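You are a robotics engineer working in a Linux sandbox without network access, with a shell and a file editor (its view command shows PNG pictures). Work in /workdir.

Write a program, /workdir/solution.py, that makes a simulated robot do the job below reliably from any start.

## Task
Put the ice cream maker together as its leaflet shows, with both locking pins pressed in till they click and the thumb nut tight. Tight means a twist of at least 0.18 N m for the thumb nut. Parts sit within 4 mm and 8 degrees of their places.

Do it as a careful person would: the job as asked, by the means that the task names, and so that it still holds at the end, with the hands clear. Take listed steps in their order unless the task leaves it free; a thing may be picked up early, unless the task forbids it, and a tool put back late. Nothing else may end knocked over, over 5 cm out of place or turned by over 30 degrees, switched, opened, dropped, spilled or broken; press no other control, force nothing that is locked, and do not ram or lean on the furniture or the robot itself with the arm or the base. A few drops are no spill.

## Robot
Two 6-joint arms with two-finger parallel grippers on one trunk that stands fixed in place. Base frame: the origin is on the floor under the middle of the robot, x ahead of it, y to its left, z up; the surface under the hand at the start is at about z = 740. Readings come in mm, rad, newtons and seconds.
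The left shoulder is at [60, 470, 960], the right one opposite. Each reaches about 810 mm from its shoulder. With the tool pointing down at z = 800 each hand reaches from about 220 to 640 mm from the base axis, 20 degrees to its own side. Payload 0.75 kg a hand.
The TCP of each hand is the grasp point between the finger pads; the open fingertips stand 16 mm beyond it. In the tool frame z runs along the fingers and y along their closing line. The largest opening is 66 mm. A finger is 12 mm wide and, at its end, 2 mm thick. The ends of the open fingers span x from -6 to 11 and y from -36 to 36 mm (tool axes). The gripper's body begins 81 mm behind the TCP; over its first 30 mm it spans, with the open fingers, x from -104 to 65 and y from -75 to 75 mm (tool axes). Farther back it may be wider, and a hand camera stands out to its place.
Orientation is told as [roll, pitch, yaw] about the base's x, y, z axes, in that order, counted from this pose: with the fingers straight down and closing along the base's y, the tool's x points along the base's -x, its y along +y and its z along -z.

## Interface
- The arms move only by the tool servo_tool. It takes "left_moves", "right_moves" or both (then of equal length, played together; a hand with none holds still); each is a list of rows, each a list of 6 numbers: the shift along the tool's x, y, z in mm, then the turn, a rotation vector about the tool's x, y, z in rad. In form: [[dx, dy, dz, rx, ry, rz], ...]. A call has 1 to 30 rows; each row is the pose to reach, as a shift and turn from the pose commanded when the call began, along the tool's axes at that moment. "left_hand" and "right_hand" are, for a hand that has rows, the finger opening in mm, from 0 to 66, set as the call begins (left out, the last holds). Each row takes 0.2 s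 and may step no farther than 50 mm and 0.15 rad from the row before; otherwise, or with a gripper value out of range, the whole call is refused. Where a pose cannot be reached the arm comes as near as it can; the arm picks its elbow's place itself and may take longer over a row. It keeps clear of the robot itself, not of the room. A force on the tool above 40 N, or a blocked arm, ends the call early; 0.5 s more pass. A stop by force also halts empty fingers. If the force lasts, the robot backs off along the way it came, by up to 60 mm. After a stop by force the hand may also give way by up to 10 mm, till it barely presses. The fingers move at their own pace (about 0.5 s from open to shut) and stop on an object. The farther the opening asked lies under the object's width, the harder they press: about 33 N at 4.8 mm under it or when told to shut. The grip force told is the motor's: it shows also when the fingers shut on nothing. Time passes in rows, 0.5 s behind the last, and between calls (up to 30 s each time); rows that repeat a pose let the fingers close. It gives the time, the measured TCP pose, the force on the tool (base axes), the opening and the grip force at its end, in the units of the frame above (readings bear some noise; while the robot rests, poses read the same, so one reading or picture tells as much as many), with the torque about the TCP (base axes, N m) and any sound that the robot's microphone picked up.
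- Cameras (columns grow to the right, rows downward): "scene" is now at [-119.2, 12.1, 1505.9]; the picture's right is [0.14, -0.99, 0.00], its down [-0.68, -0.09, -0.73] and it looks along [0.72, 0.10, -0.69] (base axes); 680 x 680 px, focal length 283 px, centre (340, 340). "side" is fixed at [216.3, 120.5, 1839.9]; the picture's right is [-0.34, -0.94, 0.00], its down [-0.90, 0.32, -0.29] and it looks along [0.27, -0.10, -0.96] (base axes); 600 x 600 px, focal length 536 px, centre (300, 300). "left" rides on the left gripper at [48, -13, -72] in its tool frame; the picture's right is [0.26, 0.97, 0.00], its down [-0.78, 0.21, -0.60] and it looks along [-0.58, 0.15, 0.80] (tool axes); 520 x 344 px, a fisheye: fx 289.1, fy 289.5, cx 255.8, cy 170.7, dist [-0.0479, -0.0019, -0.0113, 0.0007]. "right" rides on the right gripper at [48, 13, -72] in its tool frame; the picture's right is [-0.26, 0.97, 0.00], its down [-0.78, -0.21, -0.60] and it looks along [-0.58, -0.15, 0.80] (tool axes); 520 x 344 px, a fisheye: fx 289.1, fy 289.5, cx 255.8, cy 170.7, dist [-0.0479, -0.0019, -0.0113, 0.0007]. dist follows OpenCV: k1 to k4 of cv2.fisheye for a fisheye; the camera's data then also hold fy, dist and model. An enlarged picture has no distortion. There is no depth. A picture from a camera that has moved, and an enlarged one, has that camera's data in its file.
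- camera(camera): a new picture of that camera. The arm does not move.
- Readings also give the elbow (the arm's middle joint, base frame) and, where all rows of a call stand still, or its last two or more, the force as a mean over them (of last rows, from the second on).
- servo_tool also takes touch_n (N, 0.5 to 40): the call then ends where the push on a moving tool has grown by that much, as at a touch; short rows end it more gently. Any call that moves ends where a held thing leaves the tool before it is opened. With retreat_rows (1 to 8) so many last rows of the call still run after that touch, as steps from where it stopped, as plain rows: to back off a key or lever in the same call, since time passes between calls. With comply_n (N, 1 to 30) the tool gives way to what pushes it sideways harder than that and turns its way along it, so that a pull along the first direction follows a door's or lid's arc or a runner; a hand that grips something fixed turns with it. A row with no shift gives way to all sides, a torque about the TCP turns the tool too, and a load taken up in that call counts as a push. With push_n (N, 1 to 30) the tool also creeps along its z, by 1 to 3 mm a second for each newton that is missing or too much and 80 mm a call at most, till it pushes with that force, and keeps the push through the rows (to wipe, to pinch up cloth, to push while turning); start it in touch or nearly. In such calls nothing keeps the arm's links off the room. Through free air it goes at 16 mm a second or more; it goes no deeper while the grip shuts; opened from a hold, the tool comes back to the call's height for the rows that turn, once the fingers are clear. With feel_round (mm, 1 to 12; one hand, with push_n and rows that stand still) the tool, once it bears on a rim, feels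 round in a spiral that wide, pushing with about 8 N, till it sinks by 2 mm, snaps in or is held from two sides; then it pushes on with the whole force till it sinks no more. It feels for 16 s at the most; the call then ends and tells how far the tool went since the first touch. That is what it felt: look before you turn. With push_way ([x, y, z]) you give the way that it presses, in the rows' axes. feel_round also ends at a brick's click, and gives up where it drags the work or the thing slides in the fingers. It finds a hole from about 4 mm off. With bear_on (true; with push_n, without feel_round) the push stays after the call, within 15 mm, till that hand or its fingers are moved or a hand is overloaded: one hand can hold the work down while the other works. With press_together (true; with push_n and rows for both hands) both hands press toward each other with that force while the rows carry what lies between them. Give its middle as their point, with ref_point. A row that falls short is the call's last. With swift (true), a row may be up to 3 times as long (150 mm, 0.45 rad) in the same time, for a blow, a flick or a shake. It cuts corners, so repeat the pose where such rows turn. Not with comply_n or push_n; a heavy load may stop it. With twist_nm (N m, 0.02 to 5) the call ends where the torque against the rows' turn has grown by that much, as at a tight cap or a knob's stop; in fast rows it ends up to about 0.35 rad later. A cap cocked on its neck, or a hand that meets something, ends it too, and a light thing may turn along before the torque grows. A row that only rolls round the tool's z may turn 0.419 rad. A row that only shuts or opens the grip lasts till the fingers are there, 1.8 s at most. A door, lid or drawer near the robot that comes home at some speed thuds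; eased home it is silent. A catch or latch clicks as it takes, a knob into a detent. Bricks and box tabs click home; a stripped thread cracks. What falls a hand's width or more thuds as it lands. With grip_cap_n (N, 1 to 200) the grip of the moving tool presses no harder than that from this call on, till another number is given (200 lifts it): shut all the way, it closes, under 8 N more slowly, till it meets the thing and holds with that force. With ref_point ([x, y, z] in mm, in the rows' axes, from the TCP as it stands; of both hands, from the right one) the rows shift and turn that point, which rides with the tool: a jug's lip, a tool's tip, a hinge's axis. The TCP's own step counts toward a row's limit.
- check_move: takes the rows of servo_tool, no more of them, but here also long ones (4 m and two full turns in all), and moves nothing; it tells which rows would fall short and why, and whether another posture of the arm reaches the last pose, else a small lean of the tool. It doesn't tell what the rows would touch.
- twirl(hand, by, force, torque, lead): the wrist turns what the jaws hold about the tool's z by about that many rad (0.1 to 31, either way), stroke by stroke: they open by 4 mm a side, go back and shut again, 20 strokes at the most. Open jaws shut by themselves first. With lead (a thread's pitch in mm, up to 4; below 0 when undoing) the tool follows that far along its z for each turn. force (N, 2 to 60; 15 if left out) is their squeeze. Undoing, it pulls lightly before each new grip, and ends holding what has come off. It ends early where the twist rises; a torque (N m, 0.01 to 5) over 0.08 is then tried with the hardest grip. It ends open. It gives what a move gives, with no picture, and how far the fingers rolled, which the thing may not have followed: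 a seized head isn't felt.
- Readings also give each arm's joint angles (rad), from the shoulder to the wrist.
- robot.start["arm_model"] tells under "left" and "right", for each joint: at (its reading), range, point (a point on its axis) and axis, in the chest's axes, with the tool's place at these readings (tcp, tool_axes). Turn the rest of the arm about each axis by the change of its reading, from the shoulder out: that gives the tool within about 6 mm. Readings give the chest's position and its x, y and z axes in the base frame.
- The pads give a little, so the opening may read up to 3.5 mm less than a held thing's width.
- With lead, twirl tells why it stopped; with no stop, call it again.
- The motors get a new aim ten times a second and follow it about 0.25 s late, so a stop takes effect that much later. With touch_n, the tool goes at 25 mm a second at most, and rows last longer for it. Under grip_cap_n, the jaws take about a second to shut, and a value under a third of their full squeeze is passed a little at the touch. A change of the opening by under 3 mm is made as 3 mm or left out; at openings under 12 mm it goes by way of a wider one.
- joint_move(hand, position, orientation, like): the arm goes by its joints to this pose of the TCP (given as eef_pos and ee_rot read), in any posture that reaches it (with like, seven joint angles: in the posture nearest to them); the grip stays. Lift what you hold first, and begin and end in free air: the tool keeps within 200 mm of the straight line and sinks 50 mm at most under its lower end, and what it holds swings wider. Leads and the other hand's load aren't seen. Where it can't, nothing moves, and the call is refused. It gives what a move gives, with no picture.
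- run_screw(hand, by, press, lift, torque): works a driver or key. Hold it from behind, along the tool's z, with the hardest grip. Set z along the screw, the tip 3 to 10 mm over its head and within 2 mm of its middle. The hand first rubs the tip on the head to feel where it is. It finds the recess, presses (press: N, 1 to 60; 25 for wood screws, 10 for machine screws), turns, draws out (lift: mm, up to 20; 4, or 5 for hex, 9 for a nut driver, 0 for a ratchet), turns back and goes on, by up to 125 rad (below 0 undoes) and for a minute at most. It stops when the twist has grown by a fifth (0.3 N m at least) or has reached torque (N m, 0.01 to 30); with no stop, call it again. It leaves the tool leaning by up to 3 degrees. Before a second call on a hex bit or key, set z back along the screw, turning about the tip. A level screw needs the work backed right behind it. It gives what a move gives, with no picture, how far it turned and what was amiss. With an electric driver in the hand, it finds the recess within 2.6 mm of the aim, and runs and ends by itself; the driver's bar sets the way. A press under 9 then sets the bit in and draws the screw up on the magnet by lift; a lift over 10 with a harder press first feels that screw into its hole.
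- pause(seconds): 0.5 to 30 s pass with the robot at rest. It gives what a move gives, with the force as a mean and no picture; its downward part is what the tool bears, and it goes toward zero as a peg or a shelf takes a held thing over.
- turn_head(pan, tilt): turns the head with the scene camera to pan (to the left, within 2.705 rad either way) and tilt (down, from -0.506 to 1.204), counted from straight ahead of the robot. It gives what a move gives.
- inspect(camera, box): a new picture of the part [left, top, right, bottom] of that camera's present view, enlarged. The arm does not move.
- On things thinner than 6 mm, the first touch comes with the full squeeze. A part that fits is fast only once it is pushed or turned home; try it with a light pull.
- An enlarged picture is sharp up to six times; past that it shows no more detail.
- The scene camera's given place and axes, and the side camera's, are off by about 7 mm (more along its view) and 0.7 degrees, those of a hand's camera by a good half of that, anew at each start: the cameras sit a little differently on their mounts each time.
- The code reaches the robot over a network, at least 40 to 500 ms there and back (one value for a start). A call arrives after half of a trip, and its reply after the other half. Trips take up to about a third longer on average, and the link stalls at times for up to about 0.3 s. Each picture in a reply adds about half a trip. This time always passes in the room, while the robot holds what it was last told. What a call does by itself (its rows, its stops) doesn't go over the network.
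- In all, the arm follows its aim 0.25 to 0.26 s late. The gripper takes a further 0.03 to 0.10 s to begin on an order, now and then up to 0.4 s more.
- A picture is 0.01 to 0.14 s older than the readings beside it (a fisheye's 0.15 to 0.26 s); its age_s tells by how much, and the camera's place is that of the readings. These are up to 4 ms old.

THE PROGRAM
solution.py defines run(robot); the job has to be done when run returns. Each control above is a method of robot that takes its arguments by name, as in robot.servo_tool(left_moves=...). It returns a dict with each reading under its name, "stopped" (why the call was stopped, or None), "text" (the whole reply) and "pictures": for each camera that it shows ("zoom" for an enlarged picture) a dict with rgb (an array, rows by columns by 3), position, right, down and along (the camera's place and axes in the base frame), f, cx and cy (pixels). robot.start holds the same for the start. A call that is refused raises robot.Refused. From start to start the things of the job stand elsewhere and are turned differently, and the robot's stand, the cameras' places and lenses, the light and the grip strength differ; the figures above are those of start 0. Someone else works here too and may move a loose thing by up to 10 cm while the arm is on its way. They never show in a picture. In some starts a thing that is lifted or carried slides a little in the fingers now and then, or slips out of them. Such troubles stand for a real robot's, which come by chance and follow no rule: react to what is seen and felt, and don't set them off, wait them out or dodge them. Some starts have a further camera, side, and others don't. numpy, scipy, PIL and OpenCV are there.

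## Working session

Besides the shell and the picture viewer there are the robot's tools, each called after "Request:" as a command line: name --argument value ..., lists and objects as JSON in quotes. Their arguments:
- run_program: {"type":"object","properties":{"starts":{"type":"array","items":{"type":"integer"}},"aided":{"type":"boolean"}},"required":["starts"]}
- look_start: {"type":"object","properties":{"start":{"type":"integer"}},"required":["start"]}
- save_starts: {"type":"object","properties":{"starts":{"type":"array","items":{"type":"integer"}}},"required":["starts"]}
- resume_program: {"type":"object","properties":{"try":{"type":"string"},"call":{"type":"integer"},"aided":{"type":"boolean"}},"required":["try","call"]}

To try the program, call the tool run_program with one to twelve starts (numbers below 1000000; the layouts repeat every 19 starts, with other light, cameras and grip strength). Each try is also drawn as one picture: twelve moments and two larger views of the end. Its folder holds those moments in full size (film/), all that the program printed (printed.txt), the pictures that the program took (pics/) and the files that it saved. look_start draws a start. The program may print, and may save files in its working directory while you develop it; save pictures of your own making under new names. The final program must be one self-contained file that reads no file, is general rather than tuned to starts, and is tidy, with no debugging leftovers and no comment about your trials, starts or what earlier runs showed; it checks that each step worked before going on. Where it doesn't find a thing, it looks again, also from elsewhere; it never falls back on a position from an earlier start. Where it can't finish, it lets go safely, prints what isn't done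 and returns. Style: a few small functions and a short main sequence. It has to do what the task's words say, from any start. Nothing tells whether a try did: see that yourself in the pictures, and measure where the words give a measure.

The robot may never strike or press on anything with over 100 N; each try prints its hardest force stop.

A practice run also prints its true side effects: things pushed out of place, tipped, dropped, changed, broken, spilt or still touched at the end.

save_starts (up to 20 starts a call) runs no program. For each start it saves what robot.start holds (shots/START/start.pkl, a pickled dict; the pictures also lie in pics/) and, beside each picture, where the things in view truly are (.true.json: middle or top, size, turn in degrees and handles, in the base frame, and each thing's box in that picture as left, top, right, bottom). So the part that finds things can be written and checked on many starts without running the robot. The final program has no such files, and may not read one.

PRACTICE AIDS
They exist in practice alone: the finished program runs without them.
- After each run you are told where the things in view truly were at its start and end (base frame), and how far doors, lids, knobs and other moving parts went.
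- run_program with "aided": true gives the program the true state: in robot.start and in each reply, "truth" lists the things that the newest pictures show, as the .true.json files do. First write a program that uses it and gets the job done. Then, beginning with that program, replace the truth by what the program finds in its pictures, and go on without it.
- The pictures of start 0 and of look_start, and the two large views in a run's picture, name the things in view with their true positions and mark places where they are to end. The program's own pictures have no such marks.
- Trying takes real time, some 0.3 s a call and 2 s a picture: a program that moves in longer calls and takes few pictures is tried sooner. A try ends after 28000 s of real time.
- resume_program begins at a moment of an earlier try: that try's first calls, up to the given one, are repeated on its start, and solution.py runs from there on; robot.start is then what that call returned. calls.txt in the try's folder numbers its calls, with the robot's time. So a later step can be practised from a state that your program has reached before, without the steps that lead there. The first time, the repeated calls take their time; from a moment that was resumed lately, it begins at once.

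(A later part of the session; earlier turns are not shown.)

```bash
cd /workdir; cat src/e_arm.py src/f_bench.py
```

```text
# ---------------------------------------------------------------- arms

UPPER, LOWER, WRIST, BEND = 305.85, 300, 199.8, 0.19596
LOWEST = np.array([-2.2, -1.7, 0.5, -2.3, 0.3, -2.95])
HIGHEST = np.array([2.2, 1.2, 2.8, 2.3, 2.1, 2.95])
DOWN = turn(Y, np.pi)
ROLL = np.eye(6)[5]
SAG = np.array([0, 0.02, 0.3, 0, 0, 0]) * DEG
LAGS = np.array([[-0.19, -0.2, -0.26, -0.2, -0.3, -0.2], [0.19, 1.8, 0.75, 0.3, 0.58, 0.33]]) * DEG
STIFFNESS = 1000 * np.array([300, 280, 550, 300, 400, 50])


def orientation(angles):
    return exp(np.r_[0, 0, 0, Rotation.from_euler("xyz", angles).as_rotvec()]) @ DOWN


def leeway(joints):
    return np.minimum(joints - LOWEST, HIGHEST - joints)


def strain(joints):
    """A cost for joint angles near their limits, and a prohibitive one beyond them."""
    room = leeway(joints)
    return (np.exp(-np.maximum(room, 0) / [0.1, 0.1, 0.25, 0.3, 0.2, 0.1]) + 100 * (room < 0)).sum(-1)


def line(start, end, step):
    """Poses on the straight way to the end, at most this far apart."""
    change = log(inv(start) @ end)
    count = int(max(norm(change[:3]), 250 * norm(change[3:])) / step) + 1
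    return start @ exp(np.outer(np.arange(1, count + 1) / count, change))


class Arm:
    """One arm: its kinematics with the estimated errors of its joints, and its moves."""

    def __init__(self, robot, belief, name):
        self.robot, self.belief, self.name = robot, belief, name
        self.side = 1 if name == "left" else -1
        self.shoulder = shift(60, 470 * self.side, 960)
        self.errors = np.r_[np.zeros(6), SAG]
        self.slot = belief.enrol(self, np.array([1, 1, 1.5, 2, 2, 2.5, 0, 0.05, 0.1, 0.3, 0.3, 0]) * DEG)
        self.hand = Body(belief, name, PALM, self)
        self.fingers = [Body(belief, "finger", shape, self.hand) for shape in FINGERS]
        self.joints, self.lags = np.zeros(6), LAGS.copy()
        self.load, self.unloaded_lags, self.clicked = None, None, False
        self.read(robot.start)
        self.command = self.joints
        self.mount = inv(self.chain(self.joints)[-1]) @ given_pose(robot.start["pictures"][name])
        self.camera = Body(belief, name, None, self.hand, self.mount, spread(3.5, 0.35))

    def chain(self, joints):
        """The poses of the six joints and of the tool."""
        base, lift, elbow, twist, wrist, roll = np.moveaxis(joints, -1, 0)
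        poses = [self.shoulder @ turn(Z, base)]
        for step in (turn(Y, lift + BEND), shift(z=UPPER) @ turn(Y, elbow - BEND), shift(z=LOWER) @ turn(Z, twist),
                     turn(Y, wrist), turn(Z, roll), shift(z=WRIST)):
            poses.append(poses[-1] @ step)
        return np.array(poses)

    def solve(self, poses):
        """The joint angles for tool poses; those out of reach get a stretched elbow."""
        wrist = at(inv(self.shoulder) @ poses, [0, 0, -WRIST])
        x, y, z = np.moveaxis(wrist, -1, 0)
        elbow = np.arccos(np.clip((x * x + y * y + z * z - UPPER ** 2 - LOWER ** 2) / (2 * UPPER * LOWER), -1, 1))
        lift = np.arctan2(np.hypot(x, y), z) - np.arctan2(LOWER * np.sin(elbow), UPPER + LOWER * np.cos(elbow))
        base = np.arctan2(y, x)
        rest = turn(Y, -lift - elbow) @ turn(Z, -base) @ poses
        return np.stack([base, lift - BEND, elbow + BEND, np.arctan2(rest[..., Y, Z], rest[..., X, Z]),
                         np.arccos(np.clip(rest[..., Z, Z], -1, 1)), np.arctan2(rest[..., Z, Y], -rest[..., Z, X])], -1)

    def axes(self, joints):
        """For each joint, the small change of the tool's pose that turning it makes."""
        poses = self.chain(joints)[:6]
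        axes = poses[range(6), :3, [Z, Y, Y, Z, Y, Z]]
        return np.c_[np.cross(poses[:, :3, 3], axes), axes].T

    def torques(self, joints):
        """Roughly what the arm's weight puts on each joint, in N m."""
        poses, axes = self.chain(joints), self.axes(joints)
        masses = ((2, 0.8, poses[2, :3, 3]), (3, 0.6, poses[3, :3, 3]), (6, 0.65, at(poses[6], [0, 0, -105])))
        return sum(-0.00981 * kg * (np.arange(6) < carriers) * (axes[Z] + np.cross(axes[3:].T, place)[:, Z])
                   for carriers, kg, place in masses)

    def error(self, joints):
        return self.errors[:6] + self.errors[6:] * self.torques(joints)

    @property
    def pose(self):
        return self.chain(self.joints + self.error(self.joints))[-1]

    def slopes(self):
        slopes, axes = np.zeros((6, len(self.belief.cover))), self.axes(self.joints + self.error(self.joints))
        slopes[:, self.slot] = np.c_[axes, axes * self.torques(self.joints)]
        return slopes

    def correct(self, change):
        self.errors = self.errors + change

    def read(self, reply):
        """Takes in the readings after a move. What the joints' errors leave unexplained changes with it."""
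        joints = self.solve(shift(*reply[self.name + "_eef_pos"]) @ orientation(reply[self.name + "_ee_rot"]))
        share = np.exp(-norm(joints - self.joints) / 0.6 - 0.03)
        self.hand.local = exp(share * log(self.hand.local))
        self.hand.fade(share)
        self.hand.loosen(spread(0.7, 0.15) * np.sqrt(1 - share ** 2))
        self.joints, self.opening = joints, reply[self.name + "_gripper_width"]
        for side, finger in zip((-1, 1), self.fingers):
            finger.put(self.hand.pose @ shift(y=side * self.opening / 2), self.hand, spread(0.25, 0.1))

    def blockers(self):
        return [(body.shape, body.pose) for body in [self.hand] + self.fingers] + [(FOREARM, self.chain(self.joints)[3])]

    def subdivide(self, path, mm, rad):
        """The path of joint angles, filled in so that no step of the tool is over these."""
        tools, finer = self.chain(path)[-1], [path[0]]
        for start, end, step in zip(path, path[1:], inv(tools[:-1]) @ tools[1:]):
            count = int(max(norm(step[:3, 3]) / mm, norm(log(step)[3:]) / rad, abs(end - start).max() / 0.2)) + 1
            finer.extend(np.linspace(start, end, count + 1)[1:])
        return path if len(finer) == len(path) else self.subdivide(np.array(finer), 1.1 * mm, 1.1 * rad)

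    def call(self, control, **arguments):
        try:
            reply = getattr(self.robot, control)(**arguments)
        except self.robot.Refused as refusal:
            raise Trouble(f"the {self.name} arm refused: {refusal}")
        self.read(reply)
        self.clicked |= "snap" in str(reply.get("heard"))
        return reply

    def play(self, rows, command, **options):
        """Plays rows of the tool that end at these joint angles."""
        reply = self.call("servo_tool", **{self.name + "_moves": rows.tolist()}, **options)
        self.command = self.joints if reply["stopped"] else command
        if reply["stopped"]:
            raise Trouble(f"the {self.name} arm stopped: {reply['stopped']}")
        return reply

    def send(self, commands, opening=None):
        """Commands these joint angles in turn."""
        commands = self.subdivide(np.vstack([self.command, commands]), 40, 0.12)[1:]
        options = {} if opening is None else {self.name + "_hand": float(opening)}
        while len(commands):
            rows = np.array([log(pose) for pose in inv(self.chain(self.command)[-1]) @ self.chain(commands[:30])[-1]])
            count = 1 + np.argmax(np.r_[norm(np.diff(rows[:, 3:], axis=0), axis=1), 1] > 0.149)
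            reply, commands = self.play(rows[:count], commands[count - 1], **options), commands[count:]
        return reply

    def move(self, path, opening=None, learn=0.6):
        """Takes the joints along a path. Each is commanded ahead by the lag that friction gives it,
        and left slack at the end. In free air, a share of what they miss by is learnt as lag."""
        slack, half = self.lags.mean(0), (self.lags[0] - self.lags[1]) / 2
        reached, way, commands = self.joints, np.zeros(6), []
        for joints in path:
            moves = abs(joints - reached) > 0.03 * DEG
            way = np.where(moves, np.sign(joints - reached), way)
            if not commands and len(path) > 1:
                commands.append(reached - slack - way * half)
            reached = np.where(moves, joints, reached)
            commands.append(reached - slack - way * half)
        reply = self.send(commands + commands[-1:] * 2 + [reached - slack], opening)
        if self.load and self.opening < 1:
            raise Trouble(f"the {self.load.name} has slipped out")
        if norm((self.chain(self.joints) - self.chain(reached))[-1, :3, 3]) > 26:
            raise Trouble(f"the {self.name} arm is held back")
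        shares = np.where([way > 0, way < 0], 1, 0.6) * abs(way)
        lags = self.lags + learn * shares * np.clip(self.joints - reached, -2 * DEG, 2 * DEG)
        self.lags = LAGS + np.clip(lags - LAGS, -2.5 * DEG, 2.5 * DEG)
        return reply

    def joints_for(self, pose):
        """The readings at which the hand truly has this pose."""
        joints = self.solve(pose @ inv(self.hand.local))
        return joints - self.error(joints)

    def go(self, pose, step=12, opening=None, learn=0.4):
        return self.move([self.joints_for(each) for each in line(self.hand.pose, pose, step)], opening, learn)

    def home_in(self, pose):
        """Goes to a pose again and again till the hand is near enough, unless it stays far off."""
        for near, far in zip((1.8, 1.6, 1.8, 2.2, 2.6, 3.5), (np.inf, 14, 7, 7, 7, 0)):
            miss = norm((self.hand.pose - pose)[:3, 3])
            if miss < near:
                return
            if miss > far:
                break
            self.go(pose, 7, learn=0.5)
        raise Trouble(f"the {self.name} hand does not get to its place")

    def grip(self, opening):
        return self.send([self.command] * 3, opening)

    def roll(self, angle):
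        """Turns the last joint alone to this angle. Gives the twist against it at the end, in N m."""
        calls = 1 + int(abs(angle - self.command[5]) / 2.8)
        by = (angle - self.command[5]) / calls
        shares = np.r_[np.linspace(0, 1, 2 + int(abs(by) / 0.3))[1:], 1, 1]
        for _ in range(calls):
            reply = self.play(np.outer(shares, by * ROLL), self.command + by * ROLL)
        return -self.chain(self.joints)[-1][:3, Z] @ reply[self.name + "_ft_torque"]

    def bear(self, joints, force, tip=(0, 0, 0)):
        """Bears straight down with a point of the hand. Each joint is commanded beyond its angle
        by what it gives way, so that nothing pushes sideways."""
        axes = self.axes(joints)
        gives = -force * (axes[Z] + np.cross(axes[3:].T, at(self.hand.pose, tip))[:, Z]) / STIFFNESS
        self.send([joints - self.lags.mean(0) + gives] * 4)

    def press(self, end, tip):
        """Bears down ever harder towards the end pose, till something snaps in."""
        trim = np.zeros(6)
        for force in range(6, 64, 3):
            aim = self.joints_for(shift(z=at(self.hand.pose - end, tip)[Z]) @ end)
            trim += 0.5 * (aim - self.joints) * (force > 6)
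            if not self.clicked:
                self.bear(aim + trim, force, tip)

    def rest_pose(self):
        return shift(300, 560 * self.side, 1080) @ DOWN

    def parked(self):
        return norm((self.hand.pose - self.rest_pose())[:3, 3]) < 50

    def reset(self):
        """Goes to rest by the joints, which also makes the commanded pose known."""
        pose = self.rest_pose()
        self.call("joint_move", hand=self.name, position=pose[:3, 3].tolist(), orientation=[0, 0, 0])
        self.command, self.lags = self.solve(pose), LAGS.copy()


# ---------------------------------------------------------------- finding things

GOOD_FIT = 0.5
FARTHEST = 685
PAD = shift(3, 0, 10)
LENS = [0.0007, -0.0113, -0.0019, -0.0479, 1]
WIDE = [100, 0, 420, 240]
UPRIGHT, FALLEN = [(0, 0)], [(0, 12), (90, 8)]
TILTS = {BAR: [(0, 3), (0, 15)], PIN: [(105, 6), (90, 10), (0, 8)], NUT: [(0, 2), (0, 25)]}
NAMES = {TUB: "tub", CAN: "can", PACK: "ice pack", DASHER: "dasher", LID: "lid", BAR: "cross bar", PIN: "locking pin",
         CRANK: "crank", NUT: "thumb nut", PACK_TRAY: "tray", CAN_TRAY: "tray"}
TRAYS = (PACK_TRAY, CAN_TRAY)
ON_TABLE = (TUB, *TRAYS)


def lift_of(shape):
    """How far over the table a shape's lowest point may lie."""
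    return 0 if shape in ON_TABLE else 16 if shape is BAR else 7


def resting_poses(shape, tilts, places):
    """Random poses of a shape with its middle over these places; each tilt is a mean and a deviation in degrees."""
    mean, deviation = np.transpose(tilts)[:, rng.integers(len(tilts), size=1000)]
    yaw, spin = rng.uniform(-np.pi, np.pi, 1000), rng.choice(circle(4), 1000)
    poses = turn(Z, yaw) @ turn(X, rng.normal(mean, deviation) * DEG) @ turn(Z, spin) @ shift(*-shape.middle)
    poses[:, Z, 3] -= at(poses, shape.skin)[..., Z].min(1)
    poses = np.resize(poses, (len(places), 4, 4))
    poses[:, :3, 3] += np.c_[places, TABLE + rng.uniform(-1, lift_of(shape) + 1, len(places))]
    return poses


class Evidence:
    """What one view tells for or against poses of a shape, leaving out what known things cover."""

    def __init__(self, view, shape, known):
        self.view, self.shape, self.into_view = view, shape, inv(view.pose)
        self.edges = shape.edges[np.argsort(shape.rank)[:150]]
        self.blockers = view.blockers + [(part.shape, self.into_view @ part.pose) for part in known]
        grid = np.mgrid[2:view.size[Y]:4, 2:view.size[X]:4][::-1]
        rays = np.c_[(grid.reshape(2, -1).T - view.centre) / view.focus, np.ones(grid[0].size)]
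        reach = (view.pose[Z, 3] - TABLE - 13) / np.maximum(-along(view.pose, rays)[:, 2:], 0.1)
        covers = [blocker for blocker in self.blockers if blocker[0] not in TRAYS]
        covered = view.hidden(rays * reach, covers).reshape(grid[0].shape)
        self.free = cv2.dilate(cv2.resize(covered.astype(np.uint8), view.size), np.ones((5, 5))) == 0
        self.clutter = cv2.blur((1 / (1 + (view.distances / 2) ** 2)).mean(0), (41, 41))
        size = int(3 * shape.radius * view.focus / np.median(reach))
        colours = {name: image * self.free for name, image in colour_maps(view.rgb).items() if name in shape.spots}
        self.colours = {name: image - cv2.blur(image, (size, size)) for name, image in colours.items()}

    def lookup(self, points):
        pixels, inside = self.view.pixels(points)
        column, row = np.moveaxis(np.rint(pixels).astype(int), -1, 0)
        return (row, column), inside & self.free[row, column]

    def of_colour(self, poses):
        support, poses = 0, self.into_view @ poses
        for (name, spots), weight, chance in zip(self.shape.spots.items(), (1, 0.5), (0.3, 0.15)):
            where, free = self.lookup(at(poses, spots))
            support += weight * ((self.colours[name][where] - chance) * free).mean(1)
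        return support

    def of_edges(self, poses, blur, count=150):
        agree, shown, points = self.view.agreement(self.edges[:count], self.into_view @ poses, blur)
        where, free = self.lookup(points)
        chance = 0.15 + self.clutter[where] * np.sqrt(blur / 2)
        return ((agree - chance) * shown * free).sum(1) / np.maximum(shown.sum(1), 0.4 * count)

    def of_fit(self, pose):
        """Up to 1 if the shape fits here, and below 0 if it does not; less if little of it shows."""
        pose = self.into_view @ pose
        quality = self.view.fit(self.shape, pose, np.diag(spread(1.5, 2) ** 2), self.blockers)[-1]
        if quality is None:
            return 0
        shown = self.lookup(outline(self.edges, pose)[0])[1].mean()
        return (quality - 0.55) / 0.45 * min(1, 0.2 + 1.3 * shown)


def detect(views, shape, tilts, known):
    """The pose of a shape that these views speak for most, and how much they do."""
    evidence = [Evidence(view, shape, known) for view in views]
    lift, swing = lift_of(shape), 180 / shape.radius
    step = spread([4, 4, 3], [swing * (tilts != UPRIGHT)] * 2 + [swing])

    def likeliest(places, count):
        poses = resting_poses(shape, tilts, places)
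        hints = sum(each.of_colour(poses) if shape.spots else each.of_edges(poses, 10, 30) for each in evidence)
        return poses[np.argsort(-hints)[:count]]

    def score(poses, scale):
        middles, lowest = at(poses, shape.middle), at(poses, shape.skin[::5])[..., Z].min(1)
        clash = sum(np.maximum(0, 2 - part.shape.distance(at(inv(part.pose), middles))) for part in known)
        clash += np.maximum(0, middles[:, X] - FARTHEST)
        clash += np.maximum(0, abs(lowest - TABLE - lift / 2) - lift / 2 - (10 if shape in ON_TABLE + (PIN,) else 3))
        return sum(0.6 * each.of_colour(poses) + each.of_edges(poses, max(2, 8 * scale)) for each in evidence) - 0.05 * clash

    def steps(count):
        return rng.normal(size=(count, 6)) * step @ adjoint(shift(*shape.middle)).T

    places = rng.uniform([180, -620], [FARTHEST, 620], (100000, 2))
    seen = [view.pixels(at(inv(view.pose), np.c_[places, np.full(len(places), TABLE)]))[1] for view in views]
    places = at(likeliest(places[np.any(seen, 0)], 5000), shape.middle)[:, :2]
    results = []
    while len(places) and len(results) < 8 and not any(support > 0.4 * len(views) for _, support in results):
        pose, value = climb(score, likeliest(rng.normal(places[0], 12, (12000, 2)), 1500), steps, 8)
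        results.append((pose, (value + sum(each.of_fit(pose) for each in evidence)) / 2))
        places = places[norm(places - places[0], axis=1) > 25]
    return max(results, key=lambda result: result[1])


# ---------------------------------------------------------------- the work place

ROOM = Shape([block([0, -900, 600], [1000, 900, TABLE], lines="", grain=2000),
              block([-300, -600, 600], [177, 600, 847], lines="", grain=2000),
              block([725, -330, 600], [1000, 330, 1005], lines="", grain=2000)])
BASE = Shape([tube(75, -130, 60, lines="")])
RAISE = np.array([0, -1, 0, 0, 0.8, 0])


def gripper_points(opening):
    """Points on the gripper, and the room to leave round each: the more, the farther from the tips."""
    points = np.vstack([PALM.skin] + [finger.skin + [0, side * opening / 2, 0] for side, finger in zip((-1, 1), FINGERS)])
    return points, 0.07 * (TIP[0] - points[:, Z])


class Bench:
    """The robot and the things in front of it."""

    def __init__(self, robot):
        self.robot, self.belief, self.parts = robot, Belief(), []
        self.locked, self.missed, self.last_seen, self.tight_strokes = [], [], {}, 0
        self.arms = [Arm(robot, self.belief, name) for name in ("left", "right")]
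        self.scene = Body(self.belief, "scene", None, None, given_pose(robot.start["pictures"]["scene"]), spread(7, 0.7))

    @property
    def tub(self):
        return self.parts[0]

    def loose(self, *shapes):
        return [part for part in self.parts if part.shape in shapes and part.parent is None]

    def fitted(self, shape):
        return [part for part in self.parts if part.shape is shape and part.parent in self.parts]

    def forget(self, part):
        self.parts.remove(part)
        self.last_seen[part.shape] = np.r_[part.pose[:2, 3], TABLE]

    def tilts(self, shape):
        """How a part may lean; one that has been lost may have fallen over."""
        return TILTS.get(shape, UPRIGHT) + FALLEN * (shape in self.last_seen)

    def window(self, camera, points):
        """The box in a camera's picture that holds these points."""
        lens, points = self.robot.start["pictures"][camera.name], at(inv(camera.pose), points)
        angle = np.arctan2(norm(points[:, :2], axis=1), points[:, Z]).clip(0, 1.2)
        radius = angle * np.polyval(LENS, angle ** 2) if "dist" in lens else np.tan(angle)
        pixels = unit(points[:, :2]) * radius[:, None] * lens["f"] + [lens["cx"], lens["cy"]]
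        size = np.array(lens["rgb"].shape[1::-1])
        half = np.clip(np.ptp(pixels, axis=0).max() / 2 + 5, size[X] / 12, 125 if "dist" in lens else 300)
        middle = np.clip((pixels.min(0) + pixels.max(0)) / 2, half, size - half)
        return np.r_[middle - half, middle + half].astype(int).tolist()

    def look(self, camera, points=None, keep=False):
        """A view of these points, or a wide one. One to keep stays of use after the camera has moved."""
        box = WIDE if points is None else self.window(camera, points)
        picture = self.robot.inspect(camera=camera.name, box=box)["pictures"]["zoom"]
        for arm in self.arms:
            if camera is arm.camera:
                arm.joints = arm.solve(given_pose(picture) @ inv(arm.mount))
        if keep:
            camera = Body(self.belief, camera.name, parent=camera)
            camera.attach(None)
        view = View(picture, camera)
        view.blockers = [(shape, inv(view.pose) @ pose) for arm in self.arms for shape, pose in arm.blockers()
                         if shape in FINGERS or arm.name != camera.name]
        return view

    def track(self, view, body, slip=None):
        """Corrects the estimates by where the view shows a body. Gives the quality of the fit.

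        A slip is an unseen move, as for Body.loosen, that is allowed for if it explains the view better.
        """
        expected, slopes = self.belief.relation(body, view.camera)
        cover = slopes @ self.belief.cover @ slopes.T + np.diag(spread(0.2, 0.2) ** 2)
        others = [(part.shape, inv(view.pose) @ part.pose) for part in self.parts if part is not body]
        others += [blocker for blocker in view.blockers if blocker[0] is not body.shape]
        *fit, quality = view.fit(body.shape, expected, cover, others)
        if slip and quality is not None and quality < 0.8:
            *wider, better = view.fit(body.shape, expected, cover + body.doubt(*slip), others)
            if better > max(quality + 0.12, GOOD_FIT + 0.1):
                fit, quality = wider, better
                body.loosen(*slip)
        if quality and quality > GOOD_FIT:
            self.belief.update(body, view.camera, *fit)
        return quality

    def slip(self, part):
        """How a part may move unseen: in the fingers, on the table, or where it sits."""
        for arm in self.arms:
            if part is arm.load:
                return spread([4, 1, 4], [2, 8, 2]), arm.hand.pose @ PAD
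        if part.shape in ON_TABLE:
            return spread([8, 8, 0], [0, 0, 4]), part.pose
        if part.shape is DASHER and self.fitted(BAR):
            return spread(1, [0.2, 0.2, 8]), part.pose
        if part.shape is BAR and part.parent:
            return spread([4, 3, 1], 1), part.pose
        tilt = 10 if part.shape in TILTS and not part.parent else 3
        return spread(3, [tilt, tilt, 8]), shift(*at(part.pose, part.shape.middle))

    def watch(self, cameras, parts, points, doubt=0.1):
        """Looks at these points and corrects the parts' poses. Gives each part's best fit."""
        slips = [self.slip(part) for part in parts]
        for part, (deviations, about) in zip(parts, slips):
            part.loosen((0.1 if part.shape in ON_TABLE else doubt) * deviations, about)
        views = [self.look(camera, points) for camera in cameras]
        return np.max([[self.track(view, *each) or 0 for each in zip(parts, slips)] for view in views], 0)

    def find(self, shape, views):
        """Adds a part of this shape that the views show and that is not known yet; None if there is none."""
        pose, support = detect(views, shape, self.tilts(shape), self.parts)
        if support < 0.15 * len(views) + (0 if shape in ON_TABLE else 0.1):
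            return None
        part = Body(self.belief, NAMES[shape], shape)
        self.lay(part, pose)
        self.parts.append(part)
        for view in views:
            self.track(view, part)
        return part

    def square_up(self, tray, views):
        """Turns a tray by the quarter turns that suit the views best."""
        evidence = [Evidence(view, tray.shape, [part for part in self.parts if part is not tray]) for view in views]
        best = np.argmax([sum(each.of_fit(pose) for each in evidence) for pose in tray.pose @ SQUARE])
        if best:
            self.lay(tray, tray.pose @ SQUARE[best])
            for view in views:
                self.track(view, tray)

    def relocate(self, thing):
        """Finds the tub or a tray anew if it is no longer where it was."""
        view = self.look(self.scene, around(at(thing.pose, thing.shape.middle), 240))
        if (self.track(view, thing, self.slip(thing)) or 1) < GOOD_FIT:
            others = [part for part in self.loose(*NAMES) if part is not thing]
            pose, support = detect([view], thing.shape, UPRIGHT, others)
            if support > 0.25:
                self.lay(thing, min(pose @ ENDS[:1 + (thing is self.tub)], key=lambda each: norm(each - thing.pose)))
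                self.track(view, thing)

    def lay(self, part, pose):
        """Takes a part to lie at about this pose."""
        tilt = 0.2 if self.tilts(part.shape) == UPRIGHT else 8
        if part.shape in ON_TABLE:
            pose = shift(*pose[:2, 3], TABLE) @ turn(Z, heading_of(pose))
        deviations = spread([10, 10, 0.3] if part.shape in ON_TABLE else 4, [tilt, tilt, 4])
        part.put(pose, None, deviations, shift(*at(pose, part.shape.middle)))

    def clearance(self, poses, points, margins, skip=None):
        """For each pose, the least room that these points have, riding on it, beyond their margins."""
        points = at(poses, points)
        room = ROOM.distance(points)
        things = [(part.shape, part.pose) for part in self.parts if not part.rides_on(skip)]
        for shape, pose in things + [(BASE, arm.shoulder) for arm in self.arms]:
            local = at(inv(pose), points)
            near = ((local > shape.low - 25) & (local < shape.high + 25)).all(-1)
            room[near] = np.minimum(room[near], shape.distance(local[near]))
        return (room - margins).min(-1)

    def travel(self, arm, pose, opening=None):
        """Takes the hand to a pose by the joints, raised on the way as far as need be."""
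        points, margins = gripper_points(max(arm.opening, opening or 0))
        if arm.load:
            points = np.vstack([points, at(arm.load.local, arm.load.shape.skin)])
            margins = np.r_[margins, np.zeros(len(arm.load.shape.skin))]
        start, end, best = arm.joints, arm.joints_for(pose), (np.inf, None)
        for up, down in sorted(itertools.product((0, 0.1, 0.2, 0.35, 0.55), repeat=2), key=sum):
            if up + down >= best[0]:
                break
            path = arm.subdivide(np.array([start, start + up * RAISE, end + down * RAISE, end]), 36, 0.11)
            hands = arm.chain(np.array([(path[:-1] + path[1:]) / 2, path[1:]]) + arm.error(end))[-1].reshape(-1, 4, 4)
            wanted = np.min([norm(hands[:, :3, 3] - place[:3, 3], axis=1) for place in (arm.hand.pose, pose)], 0) / 4
            lack = np.maximum(0, np.minimum(wanted, 18) - self.clearance(hands, points, margins, arm.load))
            best = min(best, (up + down + 0.1 * lack.max(), path[1:]), key=lambda option: option[0])
        arm.move(best[1], opening, 0.7)

    def park(self, arm):
        if not arm.parked():
            self.travel(arm, arm.rest_pose())

    def make_way(self, working):
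        for arm in self.arms:
            if arm is not working:
                self.park(arm)

    def nearest_arm(self, pose):
        return min(self.arms, key=lambda arm: apart(pose, arm.shoulder))

    def survey(self, arm, target, heading, distance):
        """A wide view of a point from as straight above as the arm can, the hand turned to this heading."""
        poses = exp(rng.normal(size=(3000, 6)) * spread(0, [22, 22, 6])) @ turn(Z, heading) @ DOWN
        rays = along(poses @ arm.mount, unit(np.array([0, -0.3, 1])))
        poses[:, :3, 3] = target - distance * rays - at(poses, arm.mount[:3, 3])
        costs = strain(arm.solve(poses)) + 4 * rays[:, Z] + np.maximum(0, 985 - poses[:, Z, 3]) / 5
        self.travel(arm, poses[np.argmin(costs + np.maximum(0, poses[:, X, 3] - 580) / 10)], 66)
        view = self.look(arm.camera, keep=True)
        for thing in self.loose(*ON_TABLE):
            self.track(view, thing)
        return view
```

```bash
cd /workdir; cat src/g_steps.py
```

```text
# ---------------------------------------------------------------- taking hold

STAND_OFF = 50
FINGERTIPS = np.vstack([finger.skin[finger.skin[:, Z] > 3] + [0, side / 100, 0] for side, finger in zip((-1, 1), FINGERS)])
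ROUND, SQUARE = turn(Z, circle(24)), turn(Z, circle(4))


class Grasp:
    """A way to hold a part: the hand's pose on it, its width there, the play for the open fingers, a cost."""

    def __init__(self, pose, width, play, cost):
        self.pose, self.width, self.opening, self.cost = pose, width, min(66, width + 2 * play), cost


def grasps(point, width, yaws, pitches=range(-56, 57, 8), plays=(8, 4), cost=0, pad=PAD):
    """The grasps at a point, turned about the part's axis and leaning about the closing line."""
    return [Grasp(turn(Z, yaw) @ shift(*point) @ turn(Y, pitch * DEG) @ turn(Z, flip) @ DOWN @ inv(pad),
                  width, play, cost + 2 * (pitch / max(pitches)) ** 2 + 2 / play)
            for yaw in yaws for pitch in pitches for flip in circle(2) for play in plays]


GRASPS = {
    TUB: grasps([HOLE_X, 0, 143], 47.5, circle(2), plays=[9]),
    CAN: grasps([0, 34.8, 100], 2.4, circle(24), plays=[8]),
    PACK: grasps([0, 0, 114], 20, [0]) + grasps([0, 0, 112], 46, [np.pi / 2], cost=0.5),
    DASHER: grasps([0, 0, 132], 11.6, circle(24) / 2, plays=[9]),
    LID: grasps([0, 0, 17.5], 29.5, circle(12) / 2, plays=[8]),
    BAR: grasps([0, 0, 8.5], 34.8, [0])
    + grasps([0, 0, 15], 33.8, circle(12)[2:5], range(-24, 25, 8), cost=4, pad=shift(4, 0, 13.5)),
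    PIN: grasps([0, 0, 33.5], 20.4, circle(24) / 2, range(-90, 91, 10), (5, 2.5), -0.5, shift(3.5, 0, 11)),
    CRANK: grasps([8, 0, 8.5], 19.4, [0]),
    NUT: grasps([0, 0, 11], 26.4, circle(24) / 2, range(-48, 49, 8), (7, 3.5), pad=shift(1.5, 0, 10)),
}
BY_FACES = shift(11, 0, 34) @ turn(X, np.pi / 2) @ turn(Y, -np.pi / 2) @ ENDS @ inv(PAD)
RACK_PICKS = [Grasp(turn(Z, lean * DEG) @ pose, 15.5, 3.2, lean ** 2 / 50) for lean in range(-10, 11, 5) for pose in BY_FACES]
PIN_PICKS = [Grasp(each @ pose, 15.5, 1.5, 6) for each in ROUND for pose in BY_FACES]
for height in (7, 13, 19):
    PIN_PICKS += grasps([0, 0, height], 8, circle(24) / 2, (-100, -80, 80, 100), [5], 0, shift(4, 0, 12.5))
PRESSES = [Grasp(each @ shift(z=42) @ turn(Y, pitch * DEG) @ DOWN @ shift(-TIP[2 if pitch < 0 else 1], 0, -TIP[0]),
                 0, 0, (pitch / 15) ** 2) for each in ROUND for pitch in (-25, -15, 15, 25)]
FORKS = [Grasp(shift(57.4, 0, 32) @ turn(Z, yaw * DEG) @ turn(Y, 80 * DEG) @ each @ DOWN @ inv(PAD), 22.4, 8, (yaw / 40) ** 2)
         for yaw in range(-40, 41, 10) for each in ENDS]


def fingertips(openings):
    return FINGERTIPS + np.sign(FINGERTIPS) * [0, 0.5, 0] * openings[..., None, None]


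def tightness(room):
    """A cost for little room."""
    return 2 * np.exp(-np.maximum(room, 0) / 2) + 5 * np.maximum(-room, 0)


def reach_costs(arm, hands, rise):
    """What it costs the arm to bring the hand to these poses along its axis, and up or down by rise."""
    poses = hands, hands @ shift(z=-STAND_OFF), shift(z=rise) @ hands
    return np.max([strain(arm.solve(each) - arm.errors[:6]) for each in poses], 0)


def room_cost(bench, hand, opening, rise, skip):
    poses = np.array([hand, hand @ shift(z=-12), hand @ shift(z=-30), shift(z=rise) @ hand])
    return tightness(bench.clearance(poses, *gripper_points(opening), skip).min())


class Plan:
    """The cheapest grasp of a part and goal pose for it, and their cost. Grasps like failed ones cost more."""

    def __init__(self, bench, arm, part, goals, rise, options=None):
        options = options or GRASPS[part.shape]
        poses = np.array([grasp.pose for grasp in options])
        takes, puts = part.pose @ poses, goals[:, None] @ poses
        costs = reach_costs(arm, takes, min(rise, 40)) + [grasp.cost for grasp in options]
        costs += 8 * np.maximum(0, -(poses @ arm.mount)[:, Z, Z] - 0.82)
        costs += sum(4 * (norm(at(takes - missed, [0, 0, -40]), axis=1) < 12) for missed in bench.missed)
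        costs = costs + reach_costs(arm, puts, rise) + 0.05 * abs(arm.solve(puts)[..., 5] - arm.solve(takes)[:, 5])
        opened, shut = fingertips(np.array([[grasp.opening, grasp.width] for grasp in options]).T)
        tips = tightness(np.minimum(bench.clearance(takes, opened, 0), bench.clearance(takes, shut, 0, part)))
        costs, checked, self.cost, self.arm, self.part = costs + tips, set(), np.inf, arm, part
        for _ in range(1200):
            goal, k = np.unravel_index(costs.argmin(), costs.shape)
            if costs[goal, k] > 0.9 * self.cost:
                break
            if k not in checked:
                checked.add(k)
                costs[:, k] += max(0, room_cost(bench, takes[k], options[k].opening, min(rise, 40), None) - tips[k])
            if costs[goal, k] < self.cost:
                cost = costs[goal, k] + room_cost(bench, puts[goal, k], options[k].width + 8, rise, part)
                if cost < self.cost:
                    self.cost, self.grasp, self.goal = cost, options[k], goals[goal]
                costs[goal, k] = np.inf

    def hand_at(self, distance):
        return self.part.pose @ self.grasp.pose @ shift(z=-distance)


def cheapest(plans):
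    plan = min(plans, key=lambda plan: plan.cost)
    if plan.cost > 40:
        raise Trouble(f"the {plan.part.name} is out of reach")
    return plan


def sight(bench, plan, radius):
    """Makes sure that the hand's camera shows the part about where it is thought to be."""
    part = plan.part
    points = np.r_[at(part.pose, part.shape.skin), around(at(part.pose, part.shape.middle), radius)]
    landmarks = [thing for thing in bench.loose(*ON_TABLE) if thing is not part and apart(thing.pose, part.pose) < 180]
    if bench.watch([plan.arm.camera], landmarks + [part], points, 0.25)[-1] < GOOD_FIT:
        if part.shape not in ON_TABLE and part.parent is None:
            bench.forget(part)
        raise Trouble(f"the {part.name} is not where it was")


def stand_off(bench, plan):
    """Brings the open hand before a part and looks at it. Tells whether it was close to where it was expected."""
    bench.make_way(plan.arm)
    hand = plan.hand_at(STAND_OFF)
    bench.travel(plan.arm, hand, plan.grasp.opening)
    expected = at(plan.part.pose, plan.part.shape.skin)
    sight(bench, plan, 45)
    return norm(at(plan.part.pose, plan.part.shape.skin) - expected, axis=1).max() < 5


def close_in(bench, plan):
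    """Brings the open fingers round the part."""
    arm = plan.arm
    arm.go(plan.hand_at(22))
    sight(bench, plan, 30)
    bench.missed.append(plan.hand_at(0))
    arm.home_in(plan.hand_at(0))


def clasp(plan):
    """Closes the hand on the part."""
    arm, part = plan.arm, plan.part
    arm.grip(0)
    if arm.opening < 1 or abs(arm.opening - plan.grasp.width) > 2.5:
        raise Trouble(f"the {part.name} is not well in the hand")
    part.attach(arm.hand)
    part.loosen(spread(1.5, 3), arm.hand.pose @ PAD)
    arm.load, arm.unloaded_lags = part, arm.lags.copy()


def take(bench, plan):
    close_in(bench, plan)
    clasp(plan)
    bench.missed.pop()


def withdraw(arm):
    """Opens the hand a little and draws it back."""
    arm.go(arm.hand.pose, opening=min(66, arm.opening + 10), learn=0)
    arm.go(arm.hand.pose @ shift(z=-STAND_OFF))


def let_go(arm, parent):
    """What the hand held now rests on the parent."""
    part, arm.load, arm.lags = arm.load, None, arm.unloaded_lags
    part.attach(parent)
    withdraw(arm)


# ---------------------------------------------------------------- fitting in

class Insertion:
    """Brings a part straight down to its seat, a pose on a base."""

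    def __init__(self, bench, arm, part, base, goal):
        self.bench, self.arm, self.part, self.base = bench, arm, part, base
        self.seat = inv(base.pose) @ goal

    def hand_at(self, height, aside=(0, 0)):
        return self.base.pose @ shift(*aside, height) @ self.seat @ inv(self.part.local)

    @property
    def offset(self):
        """Where the part is from its seat, in the base's axes."""
        return (inv(self.base.pose) @ self.part.pose - self.seat)[:3, 3]

    @property
    def height(self):
        return self.offset[Z]

    def look(self, doubt=0.1):
        parts = list(dict.fromkeys([self.bench.tub, self.base, self.part]))
        points = np.r_[at(self.part.pose, self.part.shape.skin), around(self.part.pose[:3, 3], 55)]
        fits = self.bench.watch([self.arm.camera, self.bench.scene], parts, points, doubt)
        if fits[0] < GOOD_FIT:
            raise Trouble("the tub is not where it was")
        if fits[-1] < GOOD_FIT:
            if self.part is not self.arm.load:
                self.bench.forget(self.part)
            raise Trouble(f"the {self.part.name} is not where it should be")

    def hover(self, height):
        self.bench.travel(self.arm, self.hand_at(height))
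        self.look(0.3)
        if min(leeway(self.arm.joints_for(self.hand_at(each))).min() for each in (0, height)) < -0.06:
            raise Trouble(f"the {self.part.name} has turned too far in the fingers")

    def aim(self, height, play):
        for _ in range(5):
            if norm(self.offset[:2]) < play and abs(self.height - height) < 2.5:
                break
            self.arm.go(self.hand_at(height), 8)

    def sink(self, end, push=5.5):
        """Goes down in short steps, unless the part bears on something. Tells whether it got to this height."""
        height = self.height
        while end < self.height < height + push:
            height -= 3
            self.arm.go(self.hand_at(height), learn=0)
        return self.height <= end

    def rub(self, end, swing):
        """Slides the part to and fro on the rim that it bears on. Tells whether it has sunk to this height."""
        middle = np.zeros(2)
        for way in 2.4 * np.arange(8) + swing:
            if self.height > end:
                middle = np.clip(middle - 0.5 * self.offset[:2], -3, 3)
                self.arm.go(self.hand_at(self.height - 5, middle + swing * np.array([np.cos(way), np.sin(way)])), learn=0)
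        return self.height <= end

    def enter(self, gate, play, depth=4):
        """Gets the part past a height at which it meets a rim, feeling round ever wider if it bears there."""
        for attempt, swing in enumerate((1.2, 2, 2.8, 3.6, 2.4)):
            if attempt or self.height > gate + 8:
                self.arm.go(self.hand_at(gate + 6), 8)
                self.look()
            self.aim(gate + 4, play)
            if self.sink(gate - depth) or self.rub(gate - depth, swing):
                return
        raise Trouble(f"the {self.part.name} does not go in")

    def settle(self, proud=0):
        """Lowers the part till it rests, lets go, and makes sure that it sits on its seat or this much over it."""
        if self.height > 8:
            self.arm.go(self.hand_at(5), 5, learn=0)
        self.sink(-4, 4)
        let_go(self.arm, self.base)
        for _ in range(2):
            self.look(0.4)
            if norm(self.offset[:2]) < 4.5 + proud / 4 and self.height < 3.5 + proud and self.part.pose[Z, Z] > np.cos(12 * DEG):
                return
        self.part.attach(None)
        raise Trouble(f"the {self.part.name} does not sit in its place")
```

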